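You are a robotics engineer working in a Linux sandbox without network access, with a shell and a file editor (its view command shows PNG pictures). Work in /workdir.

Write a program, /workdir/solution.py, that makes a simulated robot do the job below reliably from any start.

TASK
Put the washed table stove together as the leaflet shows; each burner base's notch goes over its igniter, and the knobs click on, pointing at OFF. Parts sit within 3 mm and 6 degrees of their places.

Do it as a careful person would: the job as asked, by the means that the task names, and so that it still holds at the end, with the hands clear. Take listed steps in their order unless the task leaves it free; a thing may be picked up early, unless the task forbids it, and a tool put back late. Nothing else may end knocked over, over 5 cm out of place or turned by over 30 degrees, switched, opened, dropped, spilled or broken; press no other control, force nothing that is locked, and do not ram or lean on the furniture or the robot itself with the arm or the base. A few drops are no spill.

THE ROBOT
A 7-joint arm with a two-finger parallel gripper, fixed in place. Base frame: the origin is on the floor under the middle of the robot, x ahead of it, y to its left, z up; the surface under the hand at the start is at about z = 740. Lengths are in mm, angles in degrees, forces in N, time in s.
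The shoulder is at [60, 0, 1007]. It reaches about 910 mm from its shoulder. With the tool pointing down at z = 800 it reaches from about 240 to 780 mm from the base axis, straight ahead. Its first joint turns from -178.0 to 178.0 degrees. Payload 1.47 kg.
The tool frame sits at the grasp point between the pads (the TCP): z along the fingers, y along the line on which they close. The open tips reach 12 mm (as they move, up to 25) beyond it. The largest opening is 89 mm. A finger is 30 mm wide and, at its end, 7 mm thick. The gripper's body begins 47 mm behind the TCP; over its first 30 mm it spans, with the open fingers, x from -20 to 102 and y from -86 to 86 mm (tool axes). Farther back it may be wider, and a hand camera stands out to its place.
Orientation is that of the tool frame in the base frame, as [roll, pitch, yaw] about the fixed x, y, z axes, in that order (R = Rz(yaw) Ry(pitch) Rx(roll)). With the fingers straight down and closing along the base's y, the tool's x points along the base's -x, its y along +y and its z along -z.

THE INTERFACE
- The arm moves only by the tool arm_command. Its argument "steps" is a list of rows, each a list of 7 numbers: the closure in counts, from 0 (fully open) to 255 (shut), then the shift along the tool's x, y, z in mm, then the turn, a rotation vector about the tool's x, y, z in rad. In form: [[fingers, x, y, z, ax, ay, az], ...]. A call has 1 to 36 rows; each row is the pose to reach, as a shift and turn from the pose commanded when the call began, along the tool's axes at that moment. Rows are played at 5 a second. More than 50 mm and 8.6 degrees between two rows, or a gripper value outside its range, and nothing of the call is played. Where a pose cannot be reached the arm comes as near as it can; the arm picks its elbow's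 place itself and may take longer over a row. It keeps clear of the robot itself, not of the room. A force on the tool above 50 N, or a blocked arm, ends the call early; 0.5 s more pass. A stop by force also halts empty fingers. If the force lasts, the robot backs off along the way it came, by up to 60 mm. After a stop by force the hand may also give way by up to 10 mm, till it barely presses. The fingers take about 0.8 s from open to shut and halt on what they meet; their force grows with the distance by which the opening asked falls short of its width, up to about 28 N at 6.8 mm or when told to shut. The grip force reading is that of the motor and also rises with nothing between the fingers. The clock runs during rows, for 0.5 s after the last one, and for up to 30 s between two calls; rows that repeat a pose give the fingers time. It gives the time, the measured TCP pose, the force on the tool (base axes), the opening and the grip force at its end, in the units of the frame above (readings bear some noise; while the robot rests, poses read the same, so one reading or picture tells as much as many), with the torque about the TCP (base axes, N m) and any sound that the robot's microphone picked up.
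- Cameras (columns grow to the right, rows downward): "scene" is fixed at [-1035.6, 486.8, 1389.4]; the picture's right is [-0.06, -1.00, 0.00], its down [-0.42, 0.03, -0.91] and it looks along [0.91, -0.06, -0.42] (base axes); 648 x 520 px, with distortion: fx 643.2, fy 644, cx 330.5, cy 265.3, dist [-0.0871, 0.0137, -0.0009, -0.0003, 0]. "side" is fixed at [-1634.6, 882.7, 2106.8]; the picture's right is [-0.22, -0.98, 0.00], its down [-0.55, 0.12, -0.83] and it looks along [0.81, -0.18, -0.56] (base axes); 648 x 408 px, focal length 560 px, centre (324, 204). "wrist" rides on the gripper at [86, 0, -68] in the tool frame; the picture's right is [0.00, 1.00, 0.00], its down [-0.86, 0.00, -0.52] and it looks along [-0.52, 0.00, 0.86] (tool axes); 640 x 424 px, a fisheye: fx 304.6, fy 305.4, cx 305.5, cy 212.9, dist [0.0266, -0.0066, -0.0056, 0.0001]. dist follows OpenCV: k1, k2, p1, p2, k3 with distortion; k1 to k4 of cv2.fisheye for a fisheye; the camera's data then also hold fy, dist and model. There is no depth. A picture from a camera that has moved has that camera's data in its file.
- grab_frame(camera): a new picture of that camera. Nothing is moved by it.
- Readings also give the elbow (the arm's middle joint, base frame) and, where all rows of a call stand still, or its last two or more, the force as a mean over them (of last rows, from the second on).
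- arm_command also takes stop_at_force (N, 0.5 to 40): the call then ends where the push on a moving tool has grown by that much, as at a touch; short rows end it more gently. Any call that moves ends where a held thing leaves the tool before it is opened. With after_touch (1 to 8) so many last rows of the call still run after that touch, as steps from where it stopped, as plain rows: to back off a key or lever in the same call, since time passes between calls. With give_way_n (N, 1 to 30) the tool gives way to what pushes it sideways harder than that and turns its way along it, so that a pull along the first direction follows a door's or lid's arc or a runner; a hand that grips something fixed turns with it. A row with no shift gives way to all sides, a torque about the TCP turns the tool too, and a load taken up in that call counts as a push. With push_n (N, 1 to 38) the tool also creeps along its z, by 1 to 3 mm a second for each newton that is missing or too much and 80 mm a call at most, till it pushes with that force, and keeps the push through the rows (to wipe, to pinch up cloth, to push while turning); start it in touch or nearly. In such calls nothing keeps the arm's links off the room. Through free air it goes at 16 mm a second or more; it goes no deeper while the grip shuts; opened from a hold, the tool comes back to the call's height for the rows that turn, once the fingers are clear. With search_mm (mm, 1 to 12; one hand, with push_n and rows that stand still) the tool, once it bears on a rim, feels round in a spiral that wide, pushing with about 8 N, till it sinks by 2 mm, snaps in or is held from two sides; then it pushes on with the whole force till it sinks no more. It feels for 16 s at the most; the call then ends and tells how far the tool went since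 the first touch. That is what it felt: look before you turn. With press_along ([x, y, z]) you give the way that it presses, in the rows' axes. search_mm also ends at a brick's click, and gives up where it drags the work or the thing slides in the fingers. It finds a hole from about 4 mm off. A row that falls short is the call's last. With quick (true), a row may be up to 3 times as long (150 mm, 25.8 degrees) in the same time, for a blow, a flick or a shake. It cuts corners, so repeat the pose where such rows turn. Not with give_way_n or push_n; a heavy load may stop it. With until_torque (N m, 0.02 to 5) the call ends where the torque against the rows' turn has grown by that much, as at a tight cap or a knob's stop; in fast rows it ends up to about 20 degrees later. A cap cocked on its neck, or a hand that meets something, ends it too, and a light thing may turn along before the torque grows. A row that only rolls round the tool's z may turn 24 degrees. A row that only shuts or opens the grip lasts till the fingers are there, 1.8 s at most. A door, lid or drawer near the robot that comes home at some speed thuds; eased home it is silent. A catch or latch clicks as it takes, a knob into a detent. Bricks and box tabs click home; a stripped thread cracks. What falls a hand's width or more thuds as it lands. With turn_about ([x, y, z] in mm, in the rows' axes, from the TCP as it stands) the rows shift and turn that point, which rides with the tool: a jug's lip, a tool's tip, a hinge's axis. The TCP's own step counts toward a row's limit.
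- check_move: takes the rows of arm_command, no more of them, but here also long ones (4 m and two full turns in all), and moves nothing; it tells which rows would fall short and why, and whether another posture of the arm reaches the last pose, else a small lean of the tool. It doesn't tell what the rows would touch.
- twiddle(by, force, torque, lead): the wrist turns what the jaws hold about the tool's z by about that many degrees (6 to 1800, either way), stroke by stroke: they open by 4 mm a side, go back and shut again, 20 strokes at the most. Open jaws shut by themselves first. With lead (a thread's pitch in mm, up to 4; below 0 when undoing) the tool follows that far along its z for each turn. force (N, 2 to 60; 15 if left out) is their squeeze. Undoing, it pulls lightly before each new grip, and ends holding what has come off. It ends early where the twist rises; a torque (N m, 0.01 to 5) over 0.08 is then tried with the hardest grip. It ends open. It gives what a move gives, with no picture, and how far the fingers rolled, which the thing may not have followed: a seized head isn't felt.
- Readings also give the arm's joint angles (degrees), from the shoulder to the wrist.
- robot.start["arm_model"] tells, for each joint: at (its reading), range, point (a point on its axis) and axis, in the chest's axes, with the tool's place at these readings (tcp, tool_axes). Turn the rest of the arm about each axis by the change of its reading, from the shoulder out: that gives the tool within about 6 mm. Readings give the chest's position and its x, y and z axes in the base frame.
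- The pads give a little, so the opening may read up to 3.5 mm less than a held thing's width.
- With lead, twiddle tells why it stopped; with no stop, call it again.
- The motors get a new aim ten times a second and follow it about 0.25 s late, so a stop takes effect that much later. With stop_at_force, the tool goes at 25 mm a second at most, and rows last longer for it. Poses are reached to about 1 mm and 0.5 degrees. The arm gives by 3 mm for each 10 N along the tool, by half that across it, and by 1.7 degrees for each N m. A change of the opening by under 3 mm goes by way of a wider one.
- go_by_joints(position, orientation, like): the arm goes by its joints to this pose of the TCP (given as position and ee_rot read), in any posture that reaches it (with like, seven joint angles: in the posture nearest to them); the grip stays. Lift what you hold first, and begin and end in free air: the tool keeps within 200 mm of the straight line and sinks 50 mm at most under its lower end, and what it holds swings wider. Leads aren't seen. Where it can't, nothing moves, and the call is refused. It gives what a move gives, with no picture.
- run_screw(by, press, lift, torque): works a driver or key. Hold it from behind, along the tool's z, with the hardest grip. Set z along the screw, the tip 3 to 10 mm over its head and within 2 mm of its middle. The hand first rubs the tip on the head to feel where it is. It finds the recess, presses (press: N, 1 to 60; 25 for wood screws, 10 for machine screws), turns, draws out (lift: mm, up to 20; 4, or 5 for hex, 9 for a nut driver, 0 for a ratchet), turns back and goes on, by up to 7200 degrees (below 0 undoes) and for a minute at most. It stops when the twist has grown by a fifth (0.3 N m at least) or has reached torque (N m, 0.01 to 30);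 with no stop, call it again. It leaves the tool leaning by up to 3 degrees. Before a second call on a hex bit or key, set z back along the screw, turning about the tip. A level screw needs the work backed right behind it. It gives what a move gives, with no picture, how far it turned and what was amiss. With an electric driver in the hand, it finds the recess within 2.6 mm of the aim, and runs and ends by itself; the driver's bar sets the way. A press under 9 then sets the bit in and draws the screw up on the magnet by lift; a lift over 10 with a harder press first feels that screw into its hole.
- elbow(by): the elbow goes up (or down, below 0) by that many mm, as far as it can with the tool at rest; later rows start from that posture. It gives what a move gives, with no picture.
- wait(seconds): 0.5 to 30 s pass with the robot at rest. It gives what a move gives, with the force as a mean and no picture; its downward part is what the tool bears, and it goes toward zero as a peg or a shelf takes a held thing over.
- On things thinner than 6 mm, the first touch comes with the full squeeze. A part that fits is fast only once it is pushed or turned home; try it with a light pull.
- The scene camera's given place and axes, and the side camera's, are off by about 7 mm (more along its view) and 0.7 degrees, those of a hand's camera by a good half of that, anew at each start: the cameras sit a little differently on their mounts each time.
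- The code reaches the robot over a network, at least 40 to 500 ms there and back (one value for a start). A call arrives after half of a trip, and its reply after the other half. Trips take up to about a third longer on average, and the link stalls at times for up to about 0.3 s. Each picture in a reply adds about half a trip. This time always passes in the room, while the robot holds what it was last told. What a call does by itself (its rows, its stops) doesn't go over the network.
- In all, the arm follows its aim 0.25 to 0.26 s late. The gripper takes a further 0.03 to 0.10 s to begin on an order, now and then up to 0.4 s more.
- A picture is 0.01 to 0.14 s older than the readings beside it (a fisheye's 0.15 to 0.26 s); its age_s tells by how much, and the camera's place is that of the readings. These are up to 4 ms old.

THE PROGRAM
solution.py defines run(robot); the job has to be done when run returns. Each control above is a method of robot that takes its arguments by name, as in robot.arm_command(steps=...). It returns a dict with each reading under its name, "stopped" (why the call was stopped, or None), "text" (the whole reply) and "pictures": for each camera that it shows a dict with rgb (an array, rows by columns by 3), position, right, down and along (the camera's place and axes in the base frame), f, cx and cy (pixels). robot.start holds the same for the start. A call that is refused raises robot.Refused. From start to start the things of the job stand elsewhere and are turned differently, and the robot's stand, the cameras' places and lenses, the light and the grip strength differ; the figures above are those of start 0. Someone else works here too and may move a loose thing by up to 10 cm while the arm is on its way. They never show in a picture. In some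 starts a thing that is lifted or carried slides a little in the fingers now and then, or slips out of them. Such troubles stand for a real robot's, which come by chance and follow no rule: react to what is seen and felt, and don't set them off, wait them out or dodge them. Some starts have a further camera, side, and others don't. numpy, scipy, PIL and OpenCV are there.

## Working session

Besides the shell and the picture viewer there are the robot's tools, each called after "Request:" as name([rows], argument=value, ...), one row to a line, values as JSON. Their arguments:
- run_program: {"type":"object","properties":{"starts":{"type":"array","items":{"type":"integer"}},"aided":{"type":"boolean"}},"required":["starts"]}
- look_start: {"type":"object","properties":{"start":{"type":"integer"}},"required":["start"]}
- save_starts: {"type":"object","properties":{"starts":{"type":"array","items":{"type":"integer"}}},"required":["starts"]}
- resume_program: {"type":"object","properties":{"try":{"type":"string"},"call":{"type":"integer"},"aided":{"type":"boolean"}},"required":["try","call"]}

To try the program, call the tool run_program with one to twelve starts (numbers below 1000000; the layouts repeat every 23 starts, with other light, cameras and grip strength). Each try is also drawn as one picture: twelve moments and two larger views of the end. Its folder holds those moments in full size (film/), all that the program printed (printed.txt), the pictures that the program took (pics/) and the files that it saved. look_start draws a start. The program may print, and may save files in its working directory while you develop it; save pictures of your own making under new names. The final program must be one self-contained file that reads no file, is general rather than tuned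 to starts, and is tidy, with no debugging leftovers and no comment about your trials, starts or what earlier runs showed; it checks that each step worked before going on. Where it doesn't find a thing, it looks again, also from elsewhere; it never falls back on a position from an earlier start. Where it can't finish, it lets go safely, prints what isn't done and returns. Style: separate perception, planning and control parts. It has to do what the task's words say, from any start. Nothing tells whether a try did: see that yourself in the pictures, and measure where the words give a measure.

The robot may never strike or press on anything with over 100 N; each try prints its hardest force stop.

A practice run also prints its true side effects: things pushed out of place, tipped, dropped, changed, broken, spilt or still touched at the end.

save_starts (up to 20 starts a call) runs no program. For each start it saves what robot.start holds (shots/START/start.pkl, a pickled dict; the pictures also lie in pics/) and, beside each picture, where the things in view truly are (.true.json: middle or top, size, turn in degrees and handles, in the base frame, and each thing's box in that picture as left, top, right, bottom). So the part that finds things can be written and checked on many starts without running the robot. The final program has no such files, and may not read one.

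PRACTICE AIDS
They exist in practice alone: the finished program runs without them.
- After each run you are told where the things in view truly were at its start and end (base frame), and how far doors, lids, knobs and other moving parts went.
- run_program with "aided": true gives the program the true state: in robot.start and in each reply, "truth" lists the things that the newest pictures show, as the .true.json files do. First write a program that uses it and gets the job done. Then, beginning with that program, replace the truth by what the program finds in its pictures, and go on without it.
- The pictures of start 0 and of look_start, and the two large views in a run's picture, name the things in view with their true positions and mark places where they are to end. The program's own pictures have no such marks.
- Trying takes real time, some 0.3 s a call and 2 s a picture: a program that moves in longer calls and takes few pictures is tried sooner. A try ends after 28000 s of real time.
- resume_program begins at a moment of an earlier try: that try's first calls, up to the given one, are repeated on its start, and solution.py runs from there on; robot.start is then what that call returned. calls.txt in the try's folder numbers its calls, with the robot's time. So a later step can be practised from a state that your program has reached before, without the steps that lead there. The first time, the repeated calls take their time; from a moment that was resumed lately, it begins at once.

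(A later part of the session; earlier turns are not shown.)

```bash
cd /workdir && ls -la . src dev && cat src/a_head.py src/b_percept.py
```

```text
.:
total 80
drwxr-xr-x  8 agent agent  4096 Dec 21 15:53 .
drwxr-xr-x 22 root  root   4096 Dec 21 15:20 ..
drwxr-xr-x  2 agent agent  4096 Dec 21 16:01 dev
drwxr-xr-x  2 agent agent  4096 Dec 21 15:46 pics
drwxr-xr-x 19 agent agent  4096 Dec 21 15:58 runs
drwxr-xr-x 25 agent agent  4096 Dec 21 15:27 shots
-rw-r--r--  1 agent agent 41174 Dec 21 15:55 solution.py
drwxr-xr-x  2 agent agent  4096 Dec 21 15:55 src
drwxr-xr-x  3 agent agent  4096 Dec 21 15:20 start0
-rw-r--r--  1 agent agent  1326 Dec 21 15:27 tab.py

dev:
total 68
drwxr-xr-x 2 agent agent 4096 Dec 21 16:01 .
drwxr-xr-x 8 agent agent 4096 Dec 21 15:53 ..
-rw-r--r-- 1 agent agent 1977 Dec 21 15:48 ba0.py
-rw-r--r-- 1 agent agent 2550 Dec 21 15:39 base.py
-rwxr-xr-x 1 agent agent  208 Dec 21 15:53 build.sh
-rw-r--r-- 1 agent agent  632 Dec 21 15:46 crop.py
-rw-r--r-- 1 agent agent 3117 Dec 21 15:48 geo0.py
-rw-r--r-- 1 agent agent  487 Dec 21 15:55 hook.py
-rw-r--r-- 1 agent agent 1238 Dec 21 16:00 lib.py
-rw-r--r-- 1 agent agent  208 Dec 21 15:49 m10.npy
-rw-r--r-- 1 agent agent  581 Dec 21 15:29 mont.py
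-rw-r--r-- 1 agent agent 2391 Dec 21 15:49 orth.py
-rw-r--r-- 1 agent agent 2904 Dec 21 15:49 prof.py
-rw-r--r-- 1 agent agent 1272 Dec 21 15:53 t1.py
-rw-r--r-- 1 agent agent  288 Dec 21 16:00 t2.py
-rw-r--r-- 1 agent agent 1128 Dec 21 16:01 t3.py
-rw-r--r-- 1 agent agent  315 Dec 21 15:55 x_survey.py

src:
total 64
drwxr-xr-x 2 agent agent  4096 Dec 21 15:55 .
drwxr-xr-x 8 agent agent  4096 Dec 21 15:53 ..
-rw-r--r-- 1 agent agent  7469 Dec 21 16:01 a_head.py
-rw-r--r-- 1 agent agent 27046 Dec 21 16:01 b_percept.py
-rw-r--r-- 1 agent agent  9456 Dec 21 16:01 c_plan.py
-rw-r--r-- 1 agent agent  3437 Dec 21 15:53 d_control.py
-rw-r--r-- 1 agent agent  3622 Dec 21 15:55 e_job.py
"""Puts the table stove together: pans, burner bases, flame rings, caps, grates, knobs.

Perception fits outline models of the parts to the wrist camera's pictures, planning picks
views, grasps and paths that are in reach and clear, control moves the arm, and the job at
the end ties them together. Lengths are in mm, angles in degrees, poses are 4 x 4 matrices.
"""
import itertools
from dataclasses import dataclass, field

import cv2
import numpy as np
from scipy.spatial.transform import Rotation

# ======================================================================================
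# Geometry
# ======================================================================================

X, Y, Z = np.eye(3)


def shift(x=0.0, y=0.0, z=0.0):
    pose = np.eye(4)
    pose[:3, 3] = x, y, z
    return pose


def spin(vector):
    """The turn about a rotation vector that is given in degrees."""
    pose = np.eye(4)
    pose[:3, :3] = cv2.Rodrigues(np.radians(np.asarray(vector, float)))[0]
    return pose


def inverse(pose):
    return np.linalg.inv(pose)


def apply(pose, points):
    return np.asarray(points, float) @ pose[:3, :3].T + pose[:3, 3]


def wrap(angle, period=360.0):
    return (angle + period / 2) % period - period / 2


def unit(vectors):
    return vectors / (np.linalg.norm(vectors, axis=-1, keepdims=True) + 1e-12)


def radial(angles):
    a = np.radians(angles)
    return np.stack([np.cos(a), np.sin(a), np.zeros_like(a)], -1)


def bearing(vector):
    return float(np.degrees(np.arctan2(vector[1], vector[0])))


def turn_vector(pose):
    return Rotation.from_matrix(pose[:3, :3]).as_rotvec(degrees=True)


def tilt_and_yaw(pose):
    """Splits an upright pose's turn into a level rotation vector and a turn about the vertical."""
    axis = np.cross(Z, pose[:3, 2])
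    tilt = unit(axis) * np.degrees(np.arctan2(np.linalg.norm(axis), pose[2, 2]))
    return tilt, bearing((spin(-tilt) @ pose)[:3, 0])


def tilt_of(pose):
    return float(np.degrees(np.arccos(np.clip(pose[2, 2], -1, 1))))


def level_pose(point, yaw):
    return shift(*point) @ spin(Z * yaw)


def moved_to(pose, point):
    return shift(*(np.asarray(point) - pose[:3, 3])) @ pose


def apart(a, b):
    return float(np.linalg.norm(a[:2, 3] - b[:2, 3]))


def grid(xs, ys, z):
    x, y = np.meshgrid(xs, ys)
    return np.stack([x, y, np.full_like(x, z, dtype=float)], -1)


def box_corners(box):
    return np.array(list(itertools.product(*zip(*box))), float)


# ======================================================================================
# What the things and the hand measure
# ======================================================================================


@dataclass(frozen=True)
class Kind:
    """A sort of part. Its frame is at the middle of its foot, x toward its notch or pointer."""
    name: str
    family: str
    radius: float
    height: float
    bore: float = 0.0
    seat: float = 0.0       # height of its foot over the stove's top, once in place
    lead_in: float = 0.0    # height over that seat at which it begins to engage
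    period: float = 0.0     # the turn after which it looks the same; 0 if it is round


PAN = Kind("drip pan", "pan", 59.3, 14, 27.2, 0, 20)
LARGE_BASE = Kind("large burner base", "base", 29, 17, 10.8, 5, 15, 360)
SMALL_BASE = Kind("small burner base", "base", 23, 17, 8.3, 5, 15, 360)
LARGE_RING = Kind("large flame ring", "ring", 26.8, 12, 16.5, 17, 5)
SMALL_RING = Kind("small flame ring", "ring", 20.8, 12, 14, 17, 5)
LARGE_CAP = Kind("large burner cap", "cap", 28.9, 14, 0, 23, 6)
SMALL_CAP = Kind("small burner cap", "cap", 22.9, 14, 0, 23, 6)
GRATE = Kind("wire grate", "grate", 108, 50, 0, 0, 8, 90)
KNOB = Kind("gas knob", "knob", 18, 24, 0, 3, 10, 360)
KINDS = (PAN, LARGE_BASE, SMALL_BASE, LARGE_RING, SMALL_RING, LARGE_CAP, SMALL_CAP, GRATE, KNOB)

BASE_BODY, NOTCH_DEPTH, NOTCH_HALF = 12.0, 7.5, 3.7
CAP_SPIGOT = 6.0
KNOB_SKIRT, KNOB_BAR = 9.5, (17.0, 5.2)
PAN_SLOPE, PAN_FOOT = 19.0, 54.5
WIRE, GRATE_HALF, PRONG_HEIGHT, PRONG_TIP = 3.35, 74.0, 46.4, 34.0
GRATE_WIRES = np.array([apply(spin(Z * (45 + 90 * k)), ends) for k in range(4) for ends in (
    [(104.6, 0, 3.5), (0, 104.6, 3.5)],
    [(104.6, 0, 3.5), (97.5, 0, 40)],
    [(97.5, 0, 40), (86, 0, PRONG_HEIGHT)],
    [(86, 0, PRONG_HEIGHT), (PRONG_TIP, 0, PRONG_HEIGHT)])])

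# The stove's frame lies in its top, midway between the jets: x to the small burner, y to OFF.
STOVE_HEIGHT, STOVE_X, STOVE_Y = 66.0, (-200.0, 200.0), (-146.0, 94.0)
BURNER_X, JET_RADII, STEM_Y = (-98.0, 98.0), (9.75, 7.27), -120.0
BOARD_HEIGHT = 8.0
TABLE_GUESS = 740.0

TOOL_DOWN = np.diag([1.0, -1.0, -1.0, 1.0])
FULL_OPENING = 89.0


def tip_reach(opening):
    """How far the fingertips stand beyond the TCP; they swing on links of 55 mm."""
    return float(np.sqrt(55.0 ** 2 - (opening / 2 - 9.0) ** 2) - 30.0)


def finger_boxes(opening):
    """Boxes, as low and high corners in the tool frame, that enclose both fingers."""
    tip, pad = tip_reach(opening), opening / 2
    boxes = []
    for half, thick, start, end in ((15, 7.5, 0, 14), (15, 13, 14, 30), (16, 21, 30, 46), (18, 36, 46, 75)):
        boxes.append([(-half, pad, tip - end), (half, pad + thick, tip - start)])
        boxes.append([(-half, -pad - thick, tip - end), (half, -pad, tip - start)])
    return np.array(boxes, float)


HAND_BOXES = np.array([[(-20, -86, -110), (20, 86, -47)],
                       [(0, -24, -125), (104, 24, -47)],
                       [(-45, -62, -290), (45, 62, -77)]], float)


def kind_cloud(kind):
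    """Points on a part's surface, in its own frame."""
    if kind is GRATE:
        steps = np.linspace(0, 1, 24)[:, None, None]
        axes = (GRATE_WIRES[:, 0] * (1 - steps) + GRATE_WIRES[:, 1] * steps).reshape(-1, 3)
        return np.vstack([axes + WIRE * way for way in (X, -X, Y, -Y, Z)] + [axes - WIRE * Z])
    ring = radial(np.arange(0, 360, 5.0 if kind is PAN else 10.0))
    if kind is KNOB:
        bar = grid(np.linspace(-KNOB_BAR[0], KNOB_BAR[0], 6), (-KNOB_BAR[1], KNOB_BAR[1]), kind.height)
        return np.vstack([ring * kind.radius, ring * kind.radius + KNOB_SKIRT * Z, bar.reshape(-1, 3)])
    if kind is PAN:
        return np.vstack([ring * kind.radius + kind.height * Z, ring * PAN_FOOT, ring * 40])
    shoulder = BASE_BODY if kind.family == "base" else kind.height
    foot = CAP_SPIGOT if kind.family == "cap" else 0
    return np.vstack([ring * kind.radius + foot * Z, ring * kind.radius + shoulder * Z,
                      ring * 15 + kind.height * Z, ring * 14])


CLOUDS = {kind: kind_cloud(kind) for kind in KINDS}


@dataclass(eq=False)
class Part:
    kind: Kind
    pose: np.ndarray
    support: float = 1.0
    side: int = None    # the burner that it has been put on

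    @property
    def middle(self):
        return apply(self.pose, Z * self.kind.height / 2)


@dataclass(eq=False)
class Scene:
    """What is known of the table: the stove, the parts, and the boards that they dry on."""
    stove: np.ndarray
    white: np.ndarray = field(default_factory=lambda: np.ones(3))
    parts: list = field(default_factory=list)
    boards: np.ndarray = field(default_factory=lambda: np.zeros((0, 3)))

    @property
    def top(self):
        return self.stove[2, 3]

    @property
    def table(self):
        return self.top - STOVE_HEIGHT

    @property
    def back(self):
        return bearing(self.stove[:3, 1])

    def at(self, x, y, z=0.0):
        return apply(self.stove, (x, y, z))


# ======================================================================================
# Perception: pictures, outlines and their fit
# ======================================================================================

# An edge's tone is the change of red, green and blue that is expected across it, outward.
ANY_TONE = (0.0, 0.0, 0.0)
OFF_STUD = (0.0, 0.0, 1.4)
OFF_BRASS = (-1.0, 0.0, 1.0)
OFF_DARK = (0.2, 0.8, 0.7)
OFF_LIGHT = (-0.6, -0.6, -0.5)


class View:
    """A picture of the wrist camera. `mount` is the shared correction of the camera's place."""

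    def __init__(self, picture, tool, opening, mount):
        self.image = np.asarray(picture["rgb"], np.float32)
        u, _, v = np.linalg.svd(np.array([picture[k] for k in ("right", "down", "along")], float).T)
        self.given = shift(*picture["position"])
        self.given[:3, :3] = u @ v
        self.focal = np.array([picture["f"], picture.get("fy", picture["f"])], float)
        self.centre = np.array([picture["cx"], picture["cy"]], float)
        self.dist = np.array(picture.get("dist", np.zeros(4)), float)[:4]
        self.tool, self.opening, self.mount = tool, opening, mount
        self.clear = self._clear_of_fingers()

    @property
    def camera(self):
        return self.given @ self.mount

    @property
    def eye(self):
        return self.camera[:3, 3]

    def _bend(self, angle):
        a2, k = angle * angle, self.dist
        return angle * (1 + a2 * (k[0] + a2 * (k[1] + a2 * (k[2] + a2 * k[3]))))

    def project(self, points):
        camera = self.camera
        local = (points - camera[:3, 3]) @ camera[:3, :3]
        off = np.hypot(local[..., 0], local[..., 1]) + 1e-9
        scale = self._bend(np.minimum(np.arctan2(off, local[..., 2]), 1.4)) / off
        return local[..., :2] * scale[..., None] * self.focal + self.centre

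    def on_plane(self, pixels, z):
        """The points at the height z that these pixels show."""
        flat = (np.asarray(pixels, float) - self.centre) / self.focal
        angles = np.linspace(0, 1.4, 200)
        angle = np.interp(np.linalg.norm(flat, axis=-1), self._bend(angles), angles)[..., None]
        rays = np.concatenate([unit(flat) * np.sin(angle), np.cos(angle)], -1) @ self.camera[:3, :3].T
        return self.eye + rays * (z - self.eye[2]) / np.minimum(rays[..., 2:], -0.05)

    def _clear_of_fingers(self):
        mask = np.zeros(self.image.shape[:2], np.uint8)
        cv2.circle(mask, tuple(int(c) for c in self.centre), int(1.02 * self.focal[0]), 1, -1)
        mask[int(self.centre[1] + 0.6 * self.focal[1]):] = 0
        for box in finger_boxes(self.opening):
            hull = cv2.convexHull(self.project(apply(self.tool, box_corners(box))).round().astype(np.int32))
            cv2.fillConvexPoly(mask, hull, 0)
        return cv2.erode(mask, np.ones((7, 7), np.uint8), borderValue=0)

    def colours(self, pixels, image=None, smooth=cv2.INTER_LINEAR):
        where = np.ascontiguousarray(pixels.reshape(-1, pixels.shape[-2], 2), np.float32)
        image = self.image if image is None else image
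        return cv2.remap(image, where, None, smooth).reshape(pixels.shape[:-1] + image.shape[2:])

    def shows(self, pixels):
        return self.colours(pixels, self.clear, cv2.INTER_NEAREST) > 0

    def mm_per_pixel(self, point):
        return float(np.linalg.norm(point - self.eye) / self.focal[0])


def edges(points, along, outward, tone):
    """Rows of edge samples: the point, the edge's direction, the way out, and the tone."""
    return np.hstack([np.broadcast_to(part, points.shape) for part in (points, along, outward, tone)])


def circle(radius, z, tone, count=48, hole=False, gap=0.0):
    out = radial(np.linspace(gap, 360 - gap, count, endpoint=gap > 0))
    return edges(out * radius + z * Z, np.cross(Z, out), -out if hole else out, tone)


def facing(samples, eye):
    """For each sample, the tangent of the angle by which the eye stands out over its side."""
    sight = eye - samples[:, :3]
    return (sight[:, :2] * samples[:, 6:8]).sum(1) / np.maximum(sight[:, 2], 1.0)


def drum(radius, foot, top, fillet, eye, tone, count=48):
    """The silhouette of an upright cylinder with a rounded top edge."""
    samples = circle(radius, top, tone, count)
    slope = facing(samples, eye)
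    angle = np.arctan(-slope)
    far = slope <= 0
    samples[:, :3] = (samples[:, 6:9] * np.where(far, radius - fillet * (1 - np.cos(angle)), radius)[:, None]
                      + Z * np.where(far, top - fillet * (1 - np.sin(angle)), foot)[:, None])
    return samples


def line(start, end, outward, tone, count):
    start, end = np.array(start, float), np.array(end, float)
    steps = ((np.arange(count) + 0.5) / count)[:, None]
    return edges(start + (end - start) * steps, unit(end - start), outward, tone)


def wire(start, end, eye, count):
    axis = line(start, end, Z, OFF_DARK, count + 2)[1:-1]
    side = unit(np.cross(axis[:, 3:6], eye - axis[:, :3]))
    return np.vstack([edges(axis[:, :3] + way * WIRE, axis[:, 3:6], way, OFF_DARK) for way in (side, -side)])


def placed(samples, pose):
    turned = (samples[:, :9].reshape(-1, 3, 3) @ pose[:3, :3].T).reshape(-1, 9)
    turned[:, :3] += pose[:3, 3]
    return np.hstack([turned, samples[:, 9:]])


def pan_outline(kind, eye):
    outer = circle(kind.radius, kind.height - 0.5, ANY_TONE)
    inner = circle(kind.radius - 1.9, kind.height, ANY_TONE, hole=True)
    return np.vstack([circle(kind.bore, 1.3, ANY_TONE, 64, hole=True), outer, inner])


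def base_outline(kind, eye):
    inner, outer = kind.radius - NOTCH_DEPTH, kind.radius - 1
    parts = [circle(kind.radius, BASE_BODY, ANY_TONE, 56, gap=14),
             circle(kind.bore, kind.height - 0.3, ANY_TONE, 32, hole=True),
< truncated lines 394-537 >
...):
            weights = 1 / (1 + ((targets - rows @ step) / scale) ** 2) ** 1.5 / max(EDGE_NOISE, 0.4 * reach) ** 2
            step = np.linalg.solve(rows.T @ (rows * weights[:, None]) + np.diag(spread ** -2),
                                   rows.T @ (weights * targets) - state / spread ** 2)
        state += step
        pose = frame @ twist(state[:6]) @ inside
        if mount_spread:
            views[0].mount[:] = mount @ twist(state[6:])

    supports, shares = [], []
    for view in views:
        _, offsets, _, seen, found = measure(view, 1.5)
        shares.append(seen.mean())
        if seen.sum() >= 12:
            supports.append((found & (np.abs(offsets) < 1.0)).sum() / seen.sum())
    return Fit(pose, min(supports, default=0.0), max(shares))


# ======================================================================================
# Perception: finding the stove
# ======================================================================================


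def brassiness(colours, white=(1.0, 1.0, 1.0)):
    red, green, blue = np.moveaxis(colours / white, -1, 0)
    return (np.minimum(red, 1.5 * green) - blue) / (red + 12)


def brass_spots(view):
    """The pixels at the middle of small patches that are much yellower than what is round them."""
    yellow = cv2.GaussianBlur(brassiness(view.image).astype(np.float32), (0, 0), 0.7)
    peaks = cv2.morphologyEx(yellow, cv2.MORPH_TOPHAT, np.ones((45, 45), np.uint8))
    _, _, stats, middles = cv2.connectedComponentsWithStats(((peaks > 0.22) & (view.clear > 0)).astype(np.uint8))
    return middles[1:][stats[1:, cv2.CC_STAT_AREA] >= 4]


def stove_guesses(view, top):
    """Poses that put both jets and at least one knob stem on brass spots, the best first."""
    spots = brass_spots(view)
    jets, stems = view.on_plane(spots, top + 14), view.on_plane(spots, top + 8)
    guesses = []
    for i, j in itertools.permutations(range(len(spots)), 2):
        span = jets[j] - jets[i]
        if abs(np.linalg.norm(span) / (BURNER_X[1] - BURNER_X[0]) - 1) < 0.1:
            pose = level_pose((jets[i] + jets[j]) / 2 - 14 * Z, bearing(span))
            misses = [np.linalg.norm(stems - apply(pose, (x, STEM_Y, 8)), axis=1).min() for x in BURNER_X]
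            if min(misses) < 15:
                guesses.append((np.minimum(misses, 20).sum(), pose))
    return [pose for _, pose in sorted(guesses, key=lambda guess: guess[0])]


def find_bare_stove(view):
    guesses = stove_guesses(view, TABLE_GUESS + STOVE_HEIGHT)[:6]
    fits = [fit_outline(bare_stove_outline, pose, [view], (8, 8, 12, 0.5, 0.5, 4), FINE) for pose in guesses]
    fits = [fit for fit in fits if fit.support > 0.6 and fit.seen > 0.7]
    return max(fits, key=lambda fit: fit.support).pose if fits else None


def calibrate(stove, views):
    """Corrects the camera's mount from several views of the bare stove, and gives the stove's fit."""
    mount = views[0].mount
    stove = level_pose(stove[:3, 3], bearing(stove[:3, 0]))
    studs = np.array([(x, y, z) for x in BURNER_X for y, z in ((0, 12), (STEM_Y, 8))])
    spots = [brass_spots(view) for view in views]
    spread = np.array((10, 10, 10, 0.02, 0.02, 3, 5, 5, 5, 0.7, 0.7, 0.7))
    state, start, start_mount = np.zeros(12), stove, mount.copy()
    for reach in (20, 12, 6, 3, 2):
        rows, targets = [np.diag(1 / spread)], [-state / spread]
        points = apply(stove, studs)
        for view, found in zip(views, spots):
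            if len(found):
                pixels = view.project(points)
                slopes = np.stack([view.project(points + axis) - pixels for axis in (X, Y, Z)], -1)
                misses = found[np.linalg.norm(found - pixels[:, None], axis=2).argmin(1)] - pixels
                weights = view.shows(pixels) / (1 + (misses ** 2).sum(1) / reach ** 2)
                for k in (0, 1):
                    block = np.hstack([twist_rows(points, slopes[:, k], stove), -twist_rows(points, slopes[:, k], view.camera)])
                    rows.append(block * weights[:, None])
                    targets.append(misses[:, k] * weights)
        state += np.linalg.lstsq(np.vstack(rows), np.concatenate(targets), rcond=None)[0]
        stove = start @ twist(state[:6])
        mount[:] = start_mount @ twist(state[6:])
    return fit_outline(bare_stove_outline, stove, views, (3, 3, 3, 0.02, 0.02, 1), FINE, mount_spread=(3, 3, 3, 0.5, 0.5, 0.5))


def white_balance(stove, views):
    """The tint of the light, from the stove's white top where that is not overexposed."""
    points = apply(stove, grid(np.linspace(-190, 190, 40), np.linspace(-215, 90, 32), 0))
    colours = np.vstack([view.colours(pixels)[view.shows(pixels)] for view in views for pixels in [view.project(points)]])
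    colours = colours[(colours.max(1) < max(240, np.percentile(colours.max(1), 10))) & (colours.max(1) > 90)]
    return np.median(colours / colours[:, :1], axis=0)


# ======================================================================================
# Perception: finding the loose parts
# ======================================================================================


def is_teal(colours, white):
    red, green, _ = np.moveaxis(colours / white, -1, 0)
    return green > 1.2 * red + 2


def board_points(scene, views, middle):
    """Points of the drying boards round a place."""
    steps = np.arange(-90, 91, 3.0)
    points = grid(middle[0] + steps, middle[1] + steps, scene.table + BOARD_HEIGHT)
    teal = np.zeros(points.shape[:2], np.uint8)
    for view in views:
        pixels = view.project(points)
        teal |= is_teal(view.colours(pixels), scene.white) & view.shows(pixels)
    return points[cv2.morphologyEx(teal, cv2.MORPH_OPEN, np.ones((2, 2), np.uint8)) > 0]


class Chart:
    """A view redrawn as a map of the level plane at the height z, and the edges' directions in it."""

    STEP = 1.25

    def __init__(self, view, middle, half, z):
        steps = np.arange(-half, half + 0.1, self.STEP)
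        self.points = grid(middle[0] + steps, middle[1] + steps, z)
        pixels = view.project(self.points)
        self.shown = cv2.erode(view.shows(pixels).astype(np.uint8), np.ones((3, 3), np.uint8)).astype(np.float32)
        self.image = cv2.GaussianBlur(view.colours(pixels), (0, 0), 0.9)
        dx, dy = (cv2.Sobel(self.image, cv2.CV_32F, *order) / 8 for order in ((1, 0), (0, 1)))
        weight = self.shown / ((dx * dx + dy * dy).sum(2) + 30)
        self.doubled = (dx * dx - dy * dy).sum(2) * weight, 2 * (dx * dy).sum(2) * weight

    @staticmethod
    def _match(image, kernel):
        return cv2.filter2D(image, -1, kernel.astype(np.float32), borderType=cv2.BORDER_CONSTANT)

    def _kernel_axes(self, radius):
        steps = np.arange(-int(radius / self.STEP) - 3, int(radius / self.STEP) + 4) * self.STEP
        return np.meshgrid(steps, steps)

    def circles(self, radius):
        """For each place, how much of a circle round it lies on edges."""
        x, y = self._kernel_axes(radius)
        band, angle = np.exp(-(np.hypot(x, y) - radius) ** 2), 2 * np.arctan2(y, x)
        band /= band.sum()
        score = self._match(self.doubled[0], band * np.cos(angle)) + self._match(self.doubled[1], band * np.sin(angle))
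        return score / np.maximum(self._match(self.shown, band), 0.7)

    def dark_lines(self):
        grey = self.image @ np.float32(OFF_DARK)
        closed = cv2.morphologyEx(grey, cv2.MORPH_CLOSE, cv2.getStructuringElement(cv2.MORPH_ELLIPSE, (13, 13)))
        return cv2.GaussianBlur(np.clip((closed - grey) / (0.3 * closed + 10), 0, 1) * self.shown, (0, 0), 1.0)

    def wires(self, lines, segments):
        """For each place, how much of these segments round it lies on dark lines."""
        x, _ = self._kernel_axes(GRATE.radius)
        kernel = np.zeros(x.shape, np.float32)
        for ends in segments[:, :, :2] / self.STEP + len(x) // 2:
            cv2.line(kernel, *(tuple(int(round(c)) for c in end) for end in ends), 1.0)
        return self._match(lines, kernel / kernel.sum())

    def peaks(self, score, least, most):
        rows, columns = np.nonzero((score >= cv2.dilate(score, np.ones((17, 17), np.uint8))) & (score > least))
        order = np.argsort(-score[rows, columns])[:most]
        return list(zip(rows[order], columns[order]))


def top_colours(view, pose, radii, z):
    """The colours on circles of a part's top, as far as they are in sight."""
    pixels = view.project(apply(pose, np.multiply.outer(radii, radial(np.arange(0, 360, 15.0))) + z * Z))
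    colours = view.colours(pixels)[view.shows(pixels)]
    return colours if len(colours) else np.zeros((1, 3))


def turned_to_notch(kind, view, pose):
    angles = np.arange(0, 360, 3.0)
    radii = kind.radius - np.array([2.0, 3.5, 5.0])
    pixels = view.project(apply(pose, np.multiply.outer(radii, radial(angles)) + BASE_BODY * Z))
    red = np.log(view.colours(pixels)[..., 0].mean(0) + 20)
    half = int(np.degrees(NOTCH_HALF / kind.radius) / 3)
    within = np.mean([np.roll(red, k) for k in range(-half, half + 1)], axis=0)
    beside = np.minimum(np.roll(red, half + 4), np.roll(red, -half - 4))
    return pose @ spin(Z * angles[np.argmax((beside - within) * view.shows(pixels).all(0))])


def turned_to_pointer(view, pose):
    """The knob turned and tilted so that its white stripe is where the view shows one."""
    offsets = grid(np.arange(-7, 7.1), np.arange(-7, 7.1), 0).reshape(-1, 3)
    offsets = offsets[np.linalg.norm(offsets, axis=1) <= 7.2]
    yaws = np.arange(0, 360, 7.5)
    marks = grid(np.linspace(2.5, 13.5, 5), (0, -3.8, 3.8), KNOB.height)
    points = np.stack([apply(spin(Z * yaw), marks) for yaw in yaws])[:, None] + offsets[None, :, None, None]
    grey = view.colours(view.project(apply(pose, points)).reshape(len(yaws), -1, 2)).mean(-1).reshape(points.shape[:-1])
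    contrast = (grey[:, :, 0] - grey[:, :, 1:].max(2)).mean(-1) * (1 - 0.01 * np.linalg.norm(offsets, axis=1))
    turn, offset = np.unravel_index(contrast.argmax(), contrast.shape)
    tilt = np.degrees(np.cross(Z, offsets[offset]) / (KNOB.height - 6))
    return pose @ shift(z=6) @ spin(tilt) @ shift(z=-6) @ spin(Z * yaws[turn])


def looks_right(kind, view, pose, white):
    """Whether the colours at this pose are those of such a part."""
    if kind is GRATE:
        return True
    around = np.percentile(top_colours(view, pose, (kind.radius + 8, kind.radius + 16), 0).mean(1), 80)
    if kind is KNOB:
        skirt = np.median(top_colours(view, pose, (11, 15), KNOB_SKIRT).mean(1))
        stripe = view.colours(view.project(apply(pose, grid((4, 8, 12), (0,), kind.height)))).mean()
        return skirt < 1.1 * around and stripe > 1.4 * skirt + 15
    radii, z = {"pan": ((34, 42, 48), 1.5), "base": ((kind.bore + 7, kind.radius - 3), BASE_BODY),
                "ring": ((kind.bore + 2.5, kind.radius - 2.5), kind.height),
                "cap": ((3, 0.4 * kind.radius, 0.75 * kind.radius), kind.height)}[kind.family]
    colours = top_colours(view, pose, radii, z)
    brass, teal = (brassiness(colours, white) > 0.3).mean(), is_teal(colours, white).mean()
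    if kind.family == "ring":
        return brass > 0.7
    if kind.family == "cap":
        grey = colours.mean(1)
        return brass < 0.1 and teal < 0.15 and np.median(grey) < 1.35 * around and np.percentile(grey, 20) < 135
    return brass < 0.3 and teal < 0.25


def loose_spread(kind):
    """How far a part may be from where one view first shows it."""
    tilt = {"pan": 5, "grate": 3, "base": 6}.get(kind.family, 10)
    return 6, 6, 5, tilt, tilt, 8 if kind.period else 0.01


def fit_part(kind, pose, views, spread, reaches=COARSE):
    return fit_outline(outline_of(kind), pose, views, spread, reaches, pose @ shift(z=0.7 * kind.height))


def first_guesses(kinds, view, middle, half, floor):
    """Level poses, standing on the height `floor`, at which the kinds' main edges show."""
    chart = Chart(view, middle, half, floor + 11)
    for kind in kinds:
        if kind is GRATE:
            charts = [Chart(view, middle, half, floor + z) for z in (3, PRONG_HEIGHT)]
            lines = [each.dark_lines() for each in charts]
            yaws = np.arange(0, 90, 4.5)
            scores = np.array([sum(share * each.wires(dark, apply(spin(Z * yaw), GRATE_WIRES[first::4]))
                                   for share, each, dark, first in zip((0.6, 0.4), charts, lines, (0, 3))) for yaw in yaws])
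            for peak in chart.peaks(scores.max(0), 0.33, 3):
                yield kind, level_pose((*chart.points[peak][:2], floor), yaws[scores[:, peak[0], peak[1]].argmax()])
            continue
        score = chart.circles(kind.radius - (kind is PAN))
        if kind.family == "ring":
            score = (score + chart.circles(kind.bore)) / 2
        for peak in chart.peaks(score, 0.36, 8):
            yield kind, shift(*chart.points[peak][:2], floor)


def spot_parts(kinds, view, middle, half, floor, white):
    """The parts of these kinds that one view shows within a square of the plane at the height `floor`."""
    parts = []
    for kind, pose in first_guesses(kinds, view, middle, half, floor):
        if kind is KNOB:
            pose = turned_to_pointer(view, pose)
        if not looks_right(kind, view, pose, white):
            continue
        reaches = np.maximum(np.array((4, 3, 2, 1.5, 1, 1)) / view.mm_per_pixel(pose[:3, 3]), 1.5).round(1)
        if kind.family == "base":
            pose = fit_part(kind, pose, [view], loose_spread(kind)[:5] + (0.01,), reaches[:3]).pose
            pose = turned_to_notch(kind, view, pose)
        fit = fit_part(kind, pose, [view], loose_spread(kind), reaches)
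        if fit.support > 0.6 and fit.seen > 0.55 and looks_right(kind, view, fit.pose, white):
            sight = unit(view.eye - fit.pose[:3, 3])
            parts.append(Part(kind, fit.pose, fit.support - 0.3 * (1 - fit.seen) - 0.3 * (1 - sight[2])))
    return parts


def overlap(a, b):
    if (a.kind is GRATE) != (b.kind is GRATE):
        return False
    return apart(a.pose, b.pose) < 0.6 * (a.kind.radius + b.kind.radius)


def distinct(parts):
    """Of candidates that claim the same place, the best."""
    kept = []
    for part in sorted(parts, key=lambda part: -part.support - 0.15 * (part.kind is PAN)):
        if not any(overlap(part, other) for other in kept):
            kept.append(part)
    return kept


def parts_in_view(scene, view, kinds=KINDS):
    """The loose parts that one view shows on the table and the boards."""
    half = min(1.05 * (view.eye[2] - scene.table), 340)
    parts = []
    for part in spot_parts(kinds, view, view.eye, half, scene.table + 5, scene.white):
        x, y, _ = apply(inverse(scene.stove), part.middle)
        on_stove = STOVE_X[0] < x < STOVE_X[1] and STOVE_Y[0] < y < STOVE_Y[1]
        on_leaflet = abs(x) < 190 and y > 205
        if -260 < y and not on_stove and not on_leaflet and abs(part.pose[2, 3] - scene.table - 5) < 25:
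            parts.append(part)
    return distinct(parts)
```

```bash
cd /workdir && cat src/c_plan.py src/d_control.py src/e_job.py
```

```text
# ======================================================================================
# Planning: the arm's reach
# ======================================================================================


def tool_pose(point, yaw, lean=0.0, roll=0.0):
    """The hand pointing down with its camera toward `yaw`; a lean swings the tips that way too."""
    return level_pose(point, yaw) @ spin(-lean * Y) @ spin(roll * X) @ TOOL_DOWN


class Reach:
    """The arm's kinematics with the elbow up, and paths on which the wrist never winds past its end."""

    LOW = np.array([-170, -75, -1, 36, -75, 14, -164])
    HIGH = np.array([170, 100, 1, 166, 75, 140, 164])

    def __init__(self, start):
        model, chest = start["arm_model"], np.array(start["chest position"], float)
        self.at = np.array(model["at"], float)
        self.points = np.array(model["point"], float) + chest
        self.axes = unit(np.array(model["axis"], float))
        self.tool = shift(*(np.array(model["tcp"]) + chest))
        self.tool[:3, :3] = np.array(model["tool_axes"], float).T
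        self.shoulder = self.points[1]

    def azimuth(self, point):
        return bearing(point - self.shoulder)

    def wind(self, pose):
        """How far the camera is turned from facing straight away from the shoulder."""
        return wrap(tilt_and_yaw(pose @ TOOL_DOWN)[1] - self.azimuth(pose[:3, 3]))

    def _forward(self, joints):
        pose, points, axes = np.eye(4), [], []
        for point, axis, angle in zip(self.points, self.axes, joints - self.at):
            points.append(apply(pose, point))
            axes.append(pose[:3, :3] @ axis)
            turn = spin(axis * angle)
            turn[:3, 3] = point - turn[:3, :3] @ point
            pose = pose @ turn
        pose, axes = pose @ self.tool, np.array(axes)
        return pose, np.hstack([np.radians(np.cross(axes, pose[:3, 3] - points)) / 5, axes]).T

    def joints(self, pose):
        """The joint angles for a pose, or None if it is not well within reach."""
        joints = np.array([self.azimuth(pose[:3, 3]), 15, 0, 105, 0, 60, -self.wind(pose)])
        free = [0, 1, 3, 4, 5, 6]
        for _ in range(14):
            now, slopes = self._forward(joints)
            miss = np.concatenate([(pose[:3, 3] - now[:3, 3]) / 5, turn_vector(pose @ inverse(now))])
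            if np.linalg.norm(miss) < 0.2:
                return joints if ((joints > self.LOW) & (joints < self.HIGH)).all() else None
            slopes = slopes[:, free]
            step = np.linalg.solve(slopes.T @ slopes + 0.002 * np.eye(6), slopes.T @ miss)
            joints[free] += step * min(1.0, 30 / np.abs(step).max())
        return None

    def reaches(self, *poses):
        return all(self.joints(pose) is not None for pose in poses)

    def path(self, waypoints, step, turn):
        """Poses along straight legs through the waypoints, at most `step` and `turn` apart."""
        marks = []
        for pose in waypoints:
            tilt = tilt_and_yaw(pose @ TOOL_DOWN)[0]
            marks.append(np.r_[pose[:3, 3], tilt, self.azimuth(pose[:3, 3]) + self.wind(pose)])
        poses = []
        for a, b in zip(marks, marks[1:]):
            count = int(np.ceil(max(np.linalg.norm((b - a)[:3]) / step, np.linalg.norm((b - a)[3:]) / turn, 1)))
            for mark in np.linspace(a, b, count + 1)[1:]:
                poses.append(shift(*mark[:3]) @ spin(mark[3:6]) @ spin(mark[6] * Z) @ TOOL_DOWN)
        return poses


CAMERA_PLACE = np.array([86.0, 0.0, -68.0])
CAMERA_SLANT = 31.1


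def view_pose(target, distance, yaw, lean, aim=0.0):
    """The tool pose that shows the target from a distance, `aim` degrees off the fingers' side."""
    turned = tool_pose((0, 0, 0), yaw, lean)
    slant = np.radians(CAMERA_SLANT - aim)
    sight = np.array([-np.sin(slant), 0, np.cos(slant)])
    return moved_to(turned, np.asarray(target) - apply(turned, CAMERA_PLACE + distance * sight))


# ======================================================================================
# Planning: room for the hand
# ======================================================================================


def stove_cloud():
    xs, ys = np.linspace(*STOVE_X, 68), np.linspace(*STOVE_Y, 41)
    walls = [grid(a, b, z) for a, b in ((xs, STOVE_Y), (STOVE_X, ys)) for z in (0, -15, -30, -45, -60)]
    studs = [grid(BURNER_X, (0,), 20), grid(BURNER_X, (STEM_Y,), 13), grid((140, 150, 160), (107,), -30)]
    return np.vstack([points.reshape(-1, 3) for points in walls + studs + [grid(xs[::3], ys[::3], 0)]])


def leaflet_cloud(half_width):
    """The slope behind the stove that is left to the leaflet."""
    xs = np.linspace(-half_width, half_width, 32)
    return np.vstack([grid(xs, (150 + 0.55 * h,), h - STOVE_HEIGHT)[0] for h in np.arange(0, 280, 14)])


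def box_gap(points, boxes):
    """The least distance from some points to some boxes; below 0 if one is inside."""
    if not len(points):
        return np.inf
    over = np.abs(points[:, None] - boxes.mean(1)) - (boxes[:, 1] - boxes[:, 0]) / 2
    return float((np.linalg.norm(np.maximum(over, 0), axis=2) + np.minimum(over.max(2), 0)).min())


class Room:
    """The obstacles as points, to tell how far the hand and what it holds stay from them."""

    FIXED = stove_cloud()

    def __init__(self, scene, without=None):
        clouds = [apply(part.pose, CLOUDS[part.kind]) for part in scene.parts if part is not without]
        self.points = np.vstack([apply(scene.stove, np.vstack([self.FIXED, leaflet_cloud(180)])), scene.boards] + clouds)
        self.doubtful = apply(scene.stove, leaflet_cloud(240))
        self.table = scene.table

    @staticmethod
    def _hand_gap(points, tool, opening):
        local = apply(inverse(tool), points)
        local = local[(np.abs(local - (30, 0, -130)) < (110, 120, 190)).all(1)]
        return min(box_gap(local[local[:, 2] > -95], finger_boxes(opening)), box_gap(local, HAND_BOXES) - 4)

    def gap(self, tool, opening):
        lowest = apply(tool, np.vstack([box_corners(box) for box in finger_boxes(opening)[:2]]))[:, 2].min()
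        return min(self._hand_gap(self.points, tool, opening), 30.0, np.inf if lowest > self.table + 0.5 else -1.0)

    def leaflet_gap(self, tool, opening):
        return min(self._hand_gap(self.doubtful, tool, opening), 30.0)

    def load_gap(self, kind, pose):
        half = GRATE_HALF + WIRE if kind is GRATE else kind.radius
        local = apply(inverse(pose), self.points)
        if kind is not GRATE:
            local = np.column_stack([np.hypot(local[:, 0], local[:, 1]), np.zeros(len(local)), local[:, 2]])
        return box_gap(local, np.array([[(-half, -half, 0), (half, half, kind.height)]], float))


class Planner:
    """Chooses views, paths and grasps."""

    def __init__(self, reach, scene):
        self.reach, self.scene = reach, scene

    def viewpoint(self, target, distance, choices, opening=FULL_OPENING, room=None):
        """The first of the (yaw, lean, aim) choices that is in reach and clear, or None."""
        room = room or Room(self.scene)
        for extra, (yaw, lean, aim) in itertools.product((0, 35, 70), choices):
            pose = view_pose(target, distance + extra, yaw, lean, aim)
            if min(room.gap(pose, opening), room.leaflet_gap(pose, opening) + 5) >= 12 and self.reach.reaches(pose):
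                return pose
        return None

    def overhead(self, target, distance, yaw=None, room=None):
        """A view of the target from as nearly above as the arm allows."""
        out = self.reach.azimuth(target)
        yaws = sorted(out + np.array([0, 45, -45, 90, -90, 135, -135]), key=lambda y: abs(wrap(y - (out if yaw is None else yaw))))
        choices = [(y, lean, aim) for lean, aim in ((20, 11), (8, 16), (0, 14), (30, 10), (-15, 0)) for y in yaws]
        return self.viewpoint(target, distance, choices, room=room)

    def route(self, start, goal, opening, load=None):
        """Waypoints from start to goal: up, across and down, as low as leaves a safe gap.

        `load` is the part in the fingers and its pose in the tool's frame."""
        room = Room(self.scene, load[0] if load else None)

        def gap(pose):
            hand = min(room.gap(pose, opening), room.leaflet_gap(pose, opening) + 15)
            return min(hand, room.load_gap(load[0].kind, pose @ load[1])) if load else hand

        ends = start[:3, 3], goal[:3, 3]
        inward = [apply(inverse(self.scene.stove), end) for end in ends]
        inward = [self.scene.at(x, np.clip(y, -60, 0)) for x, y, _ in inward]
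        best = (-np.inf, None)
        for rise, detour in itertools.product((0, 25, 50, 80, 120), (False, True)):
            z = max(ends[0][2], ends[1][2]) + rise
            stops = [(start, ends[0])] + ([(start, inward[0]), (goal, inward[1])] if detour else []) + [(goal, ends[1])]
            across = [moved_to(pose, (*point[:2], z)) for pose, point in stops]
            poses = self.reach.path(across, 25, 15)
            least = min(gap(pose) for pose in poses)
            if least > best[0] and self.reach.reaches(*poses[::3]):
                best = least, across + [goal]
                if least >= 14:
                    break
        if best[0] < 2:
            return None
        waypoints = [start]
        for pose in best[1]:
            if not np.allclose(pose, waypoints[-1], atol=1e-3):
                waypoints.append(pose)
        return waypoints[1:] or [goal]


# ======================================================================================
# Control
# ======================================================================================


class Trouble(Exception):
    """A step did not work out; it may be tried again."""


class Lost(Trouble):
    """The part has left the fingers."""


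class Arm:
    """Moves the hand in straight lines, always from its measured pose, and takes its pictures."""

    MOST_ROWS, ROW_TURN = 34, 7.8

    def __init__(self, robot):
        self.robot = robot
        self.reading = robot.start
        self.reach = Reach(robot.start)
        self.mount = np.eye(4)
        self.counts = 0

    @property
    def tool(self):
        pose = shift(*self.reading["position"])
        pose[:3, :3] = Rotation.from_euler("xyz", self.reading["ee_rot"], degrees=True).as_matrix()
        return pose

    @property
    def opening(self):
        return float(self.reading["grip_width"])

    @property
    def force(self):
        return np.array(self.reading["wrist_force"], float)

    def look(self):
        picture = self.robot.grab_frame(camera="wrist")["pictures"]["wrist"]
        return View(picture, self.tool, self.opening, self.mount)

    def _play(self, poses, **options):
        back = inverse(self.tool)
        rows = [[self.counts, *map(float, local[:3, 3]), *map(float, np.radians(turn_vector(local)))]
                for local in (back @ pose for pose in poses)]
        self.reading = self.robot.arm_command(steps=rows, **options)

    def follow(self, waypoints, step=45.0, rest=1):
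        """Goes through the waypoints; raises Trouble if the arm is stopped or falls short."""
        poses = self.reach.path([self.tool] + list(waypoints), step, self.ROW_TURN)
        while poses:
            count = len(poses[:self.MOST_ROWS])
            start = inverse(self.tool)
            turned = [np.linalg.norm(turn_vector(start @ pose)) > 165 for pose in poses[:count]]
            if any(turned):
                count = turned.index(True)
            rows, poses = poses[:count], poses[count:]
            self._play(rows + rows[-1:] * (0 if poses else rest))
            self._check_arrival(rows[-1])

    def _check_arrival(self, goal):
        if self.reading["stopped"]:
            if "left" in self.reading["stopped"] or "slip" in self.reading["stopped"]:
                raise Lost(self.reading["stopped"])
            raise Trouble("the arm was stopped: " + self.reading["stopped"])
        miss = inverse(goal) @ self.tool
        if np.linalg.norm(miss[:3, 3]) > 8 or np.linalg.norm(turn_vector(miss)) > 3:
            raise Trouble("the arm fell short of its aim")

    def swing_to(self, pose):
        """Goes by the joints, to the posture with the elbow up."""
        angles = Rotation.from_matrix(pose[:3, :3]).as_euler("xyz", degrees=True)
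        self.reading = self.robot.go_by_joints(position=pose[:3, 3].tolist(), orientation=angles.tolist(),
                                               like=self.reach.joints(pose).tolist())
        self._check_arrival(pose)

    def set_opening(self, opening):
        """Sets the opening for the moves that follow."""
        self.counts = int(np.clip(round((FULL_OPENING + 0.6 - opening) / 0.352), 0, 255))

    def grip(self, opening, rows=3):
        self.set_opening(opening)
        self.reading = self.robot.arm_command(steps=[[self.counts, 0, 0, 0, 0, 0, 0]] * rows)


# ======================================================================================
# The job
# ======================================================================================


class Job:
    SEARCH_HEIGHT = TABLE_GUESS + 345

    def __init__(self, robot):
        self.arm = Arm(robot)
        self.scene = None
        self.planner = None

    # ---- getting about -----------------------------------------------------------------

    def travel(self, goal, load=None, opening=None):
        if goal is None:
            raise Trouble("no pose is in reach and clear")
        arm = self.arm
        waypoints = self.planner.route(arm.tool, goal, max(arm.opening, opening or 0), load)
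        if waypoints is None:
            raise Trouble("no clear way was found")
        if opening:
            arm.set_opening(opening)
        arm.follow(waypoints, rest=2)

    def relax(self):
        """Brings the elbow back up, from over the stove, if it has wandered off."""
        if abs(self.arm.reading["joint angles"][2]) > 30:
            point = self.scene.at(0, -30, 190)
            hub = tool_pose(point, self.arm.reach.azimuth(point) + np.clip(self.arm.reach.wind(self.arm.tool), -60, 60))
            self.travel(hub)
            self.arm.swing_to(hub)

    # ---- the survey --------------------------------------------------------------------

    def find_stove(self):
        """Looks round from high above the table until the stove is seen."""
        arm = self.arm
        first = float(np.clip(arm.reach.azimuth(arm.tool[:3, 3]), -50, 50))
        if arm.tool[2, 3] < self.SEARCH_HEIGHT - 20:
            arm.follow([moved_to(arm.tool, (*arm.tool[:2, 3], self.SEARCH_HEIGHT))])
        rounds = [sorted(azimuths, key=lambda a: abs(a - first)) for azimuths in ((-50, -25, 0, 25, 50), (-80, -40, 0, 40, 80))]
        for distance, azimuths in zip((450, 530), rounds):
            for azimuth in azimuths:
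                point = arm.reach.shoulder + distance * radial(azimuth)
                arm.swing_to(tool_pose((*point[:2], self.SEARCH_HEIGHT), azimuth, 10))
                stove = find_bare_stove(arm.look())
                if stove is not None:
                    return stove
        raise Trouble("the stove was not found")

    def measure_stove(self):
        """Views the stove from several sides, to place it and to correct the camera's mount."""
        scene, views = self.scene, []
        for x, turn, lean, distance in ((0, 0, 18, 250), (-30, 115, 0, 215), (-20, 60, -22, 205),
                                        (20, -60, -22, 205), (30, -115, 0, 215), (0, -60, 25, 220)):
            choices = [(scene.back + turn + more, lean * less, 8) for less in (1, 0.6, 0) for more in (0, 20, -20)]
            pose = self.planner.viewpoint(scene.at(x, -50), distance, choices)
            if pose is not None:
                self.travel(pose)
                views.append(self.arm.look())
        fit = calibrate(scene.stove, views)
        scene.stove = fit.pose
        return fit, views

    def survey_views(self, spots, distance=330):
        for x, y in spots:
            pose = self.planner.overhead(self.scene.at(x, y, -STOVE_HEIGHT), distance)
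            if pose is not None:
                self.travel(pose)
                yield self.arm.look()

    def begin(self):
        self.scene = Scene(self.find_stove())
        self.planner = Planner(self.arm.reach, self.scene)
        fit, views = self.measure_stove()
        self.relax()
        views += self.survey_views(((390, -90), (380, 130), (0, -170), (-380, 100), (-390, -90)))
        return fit, views
```

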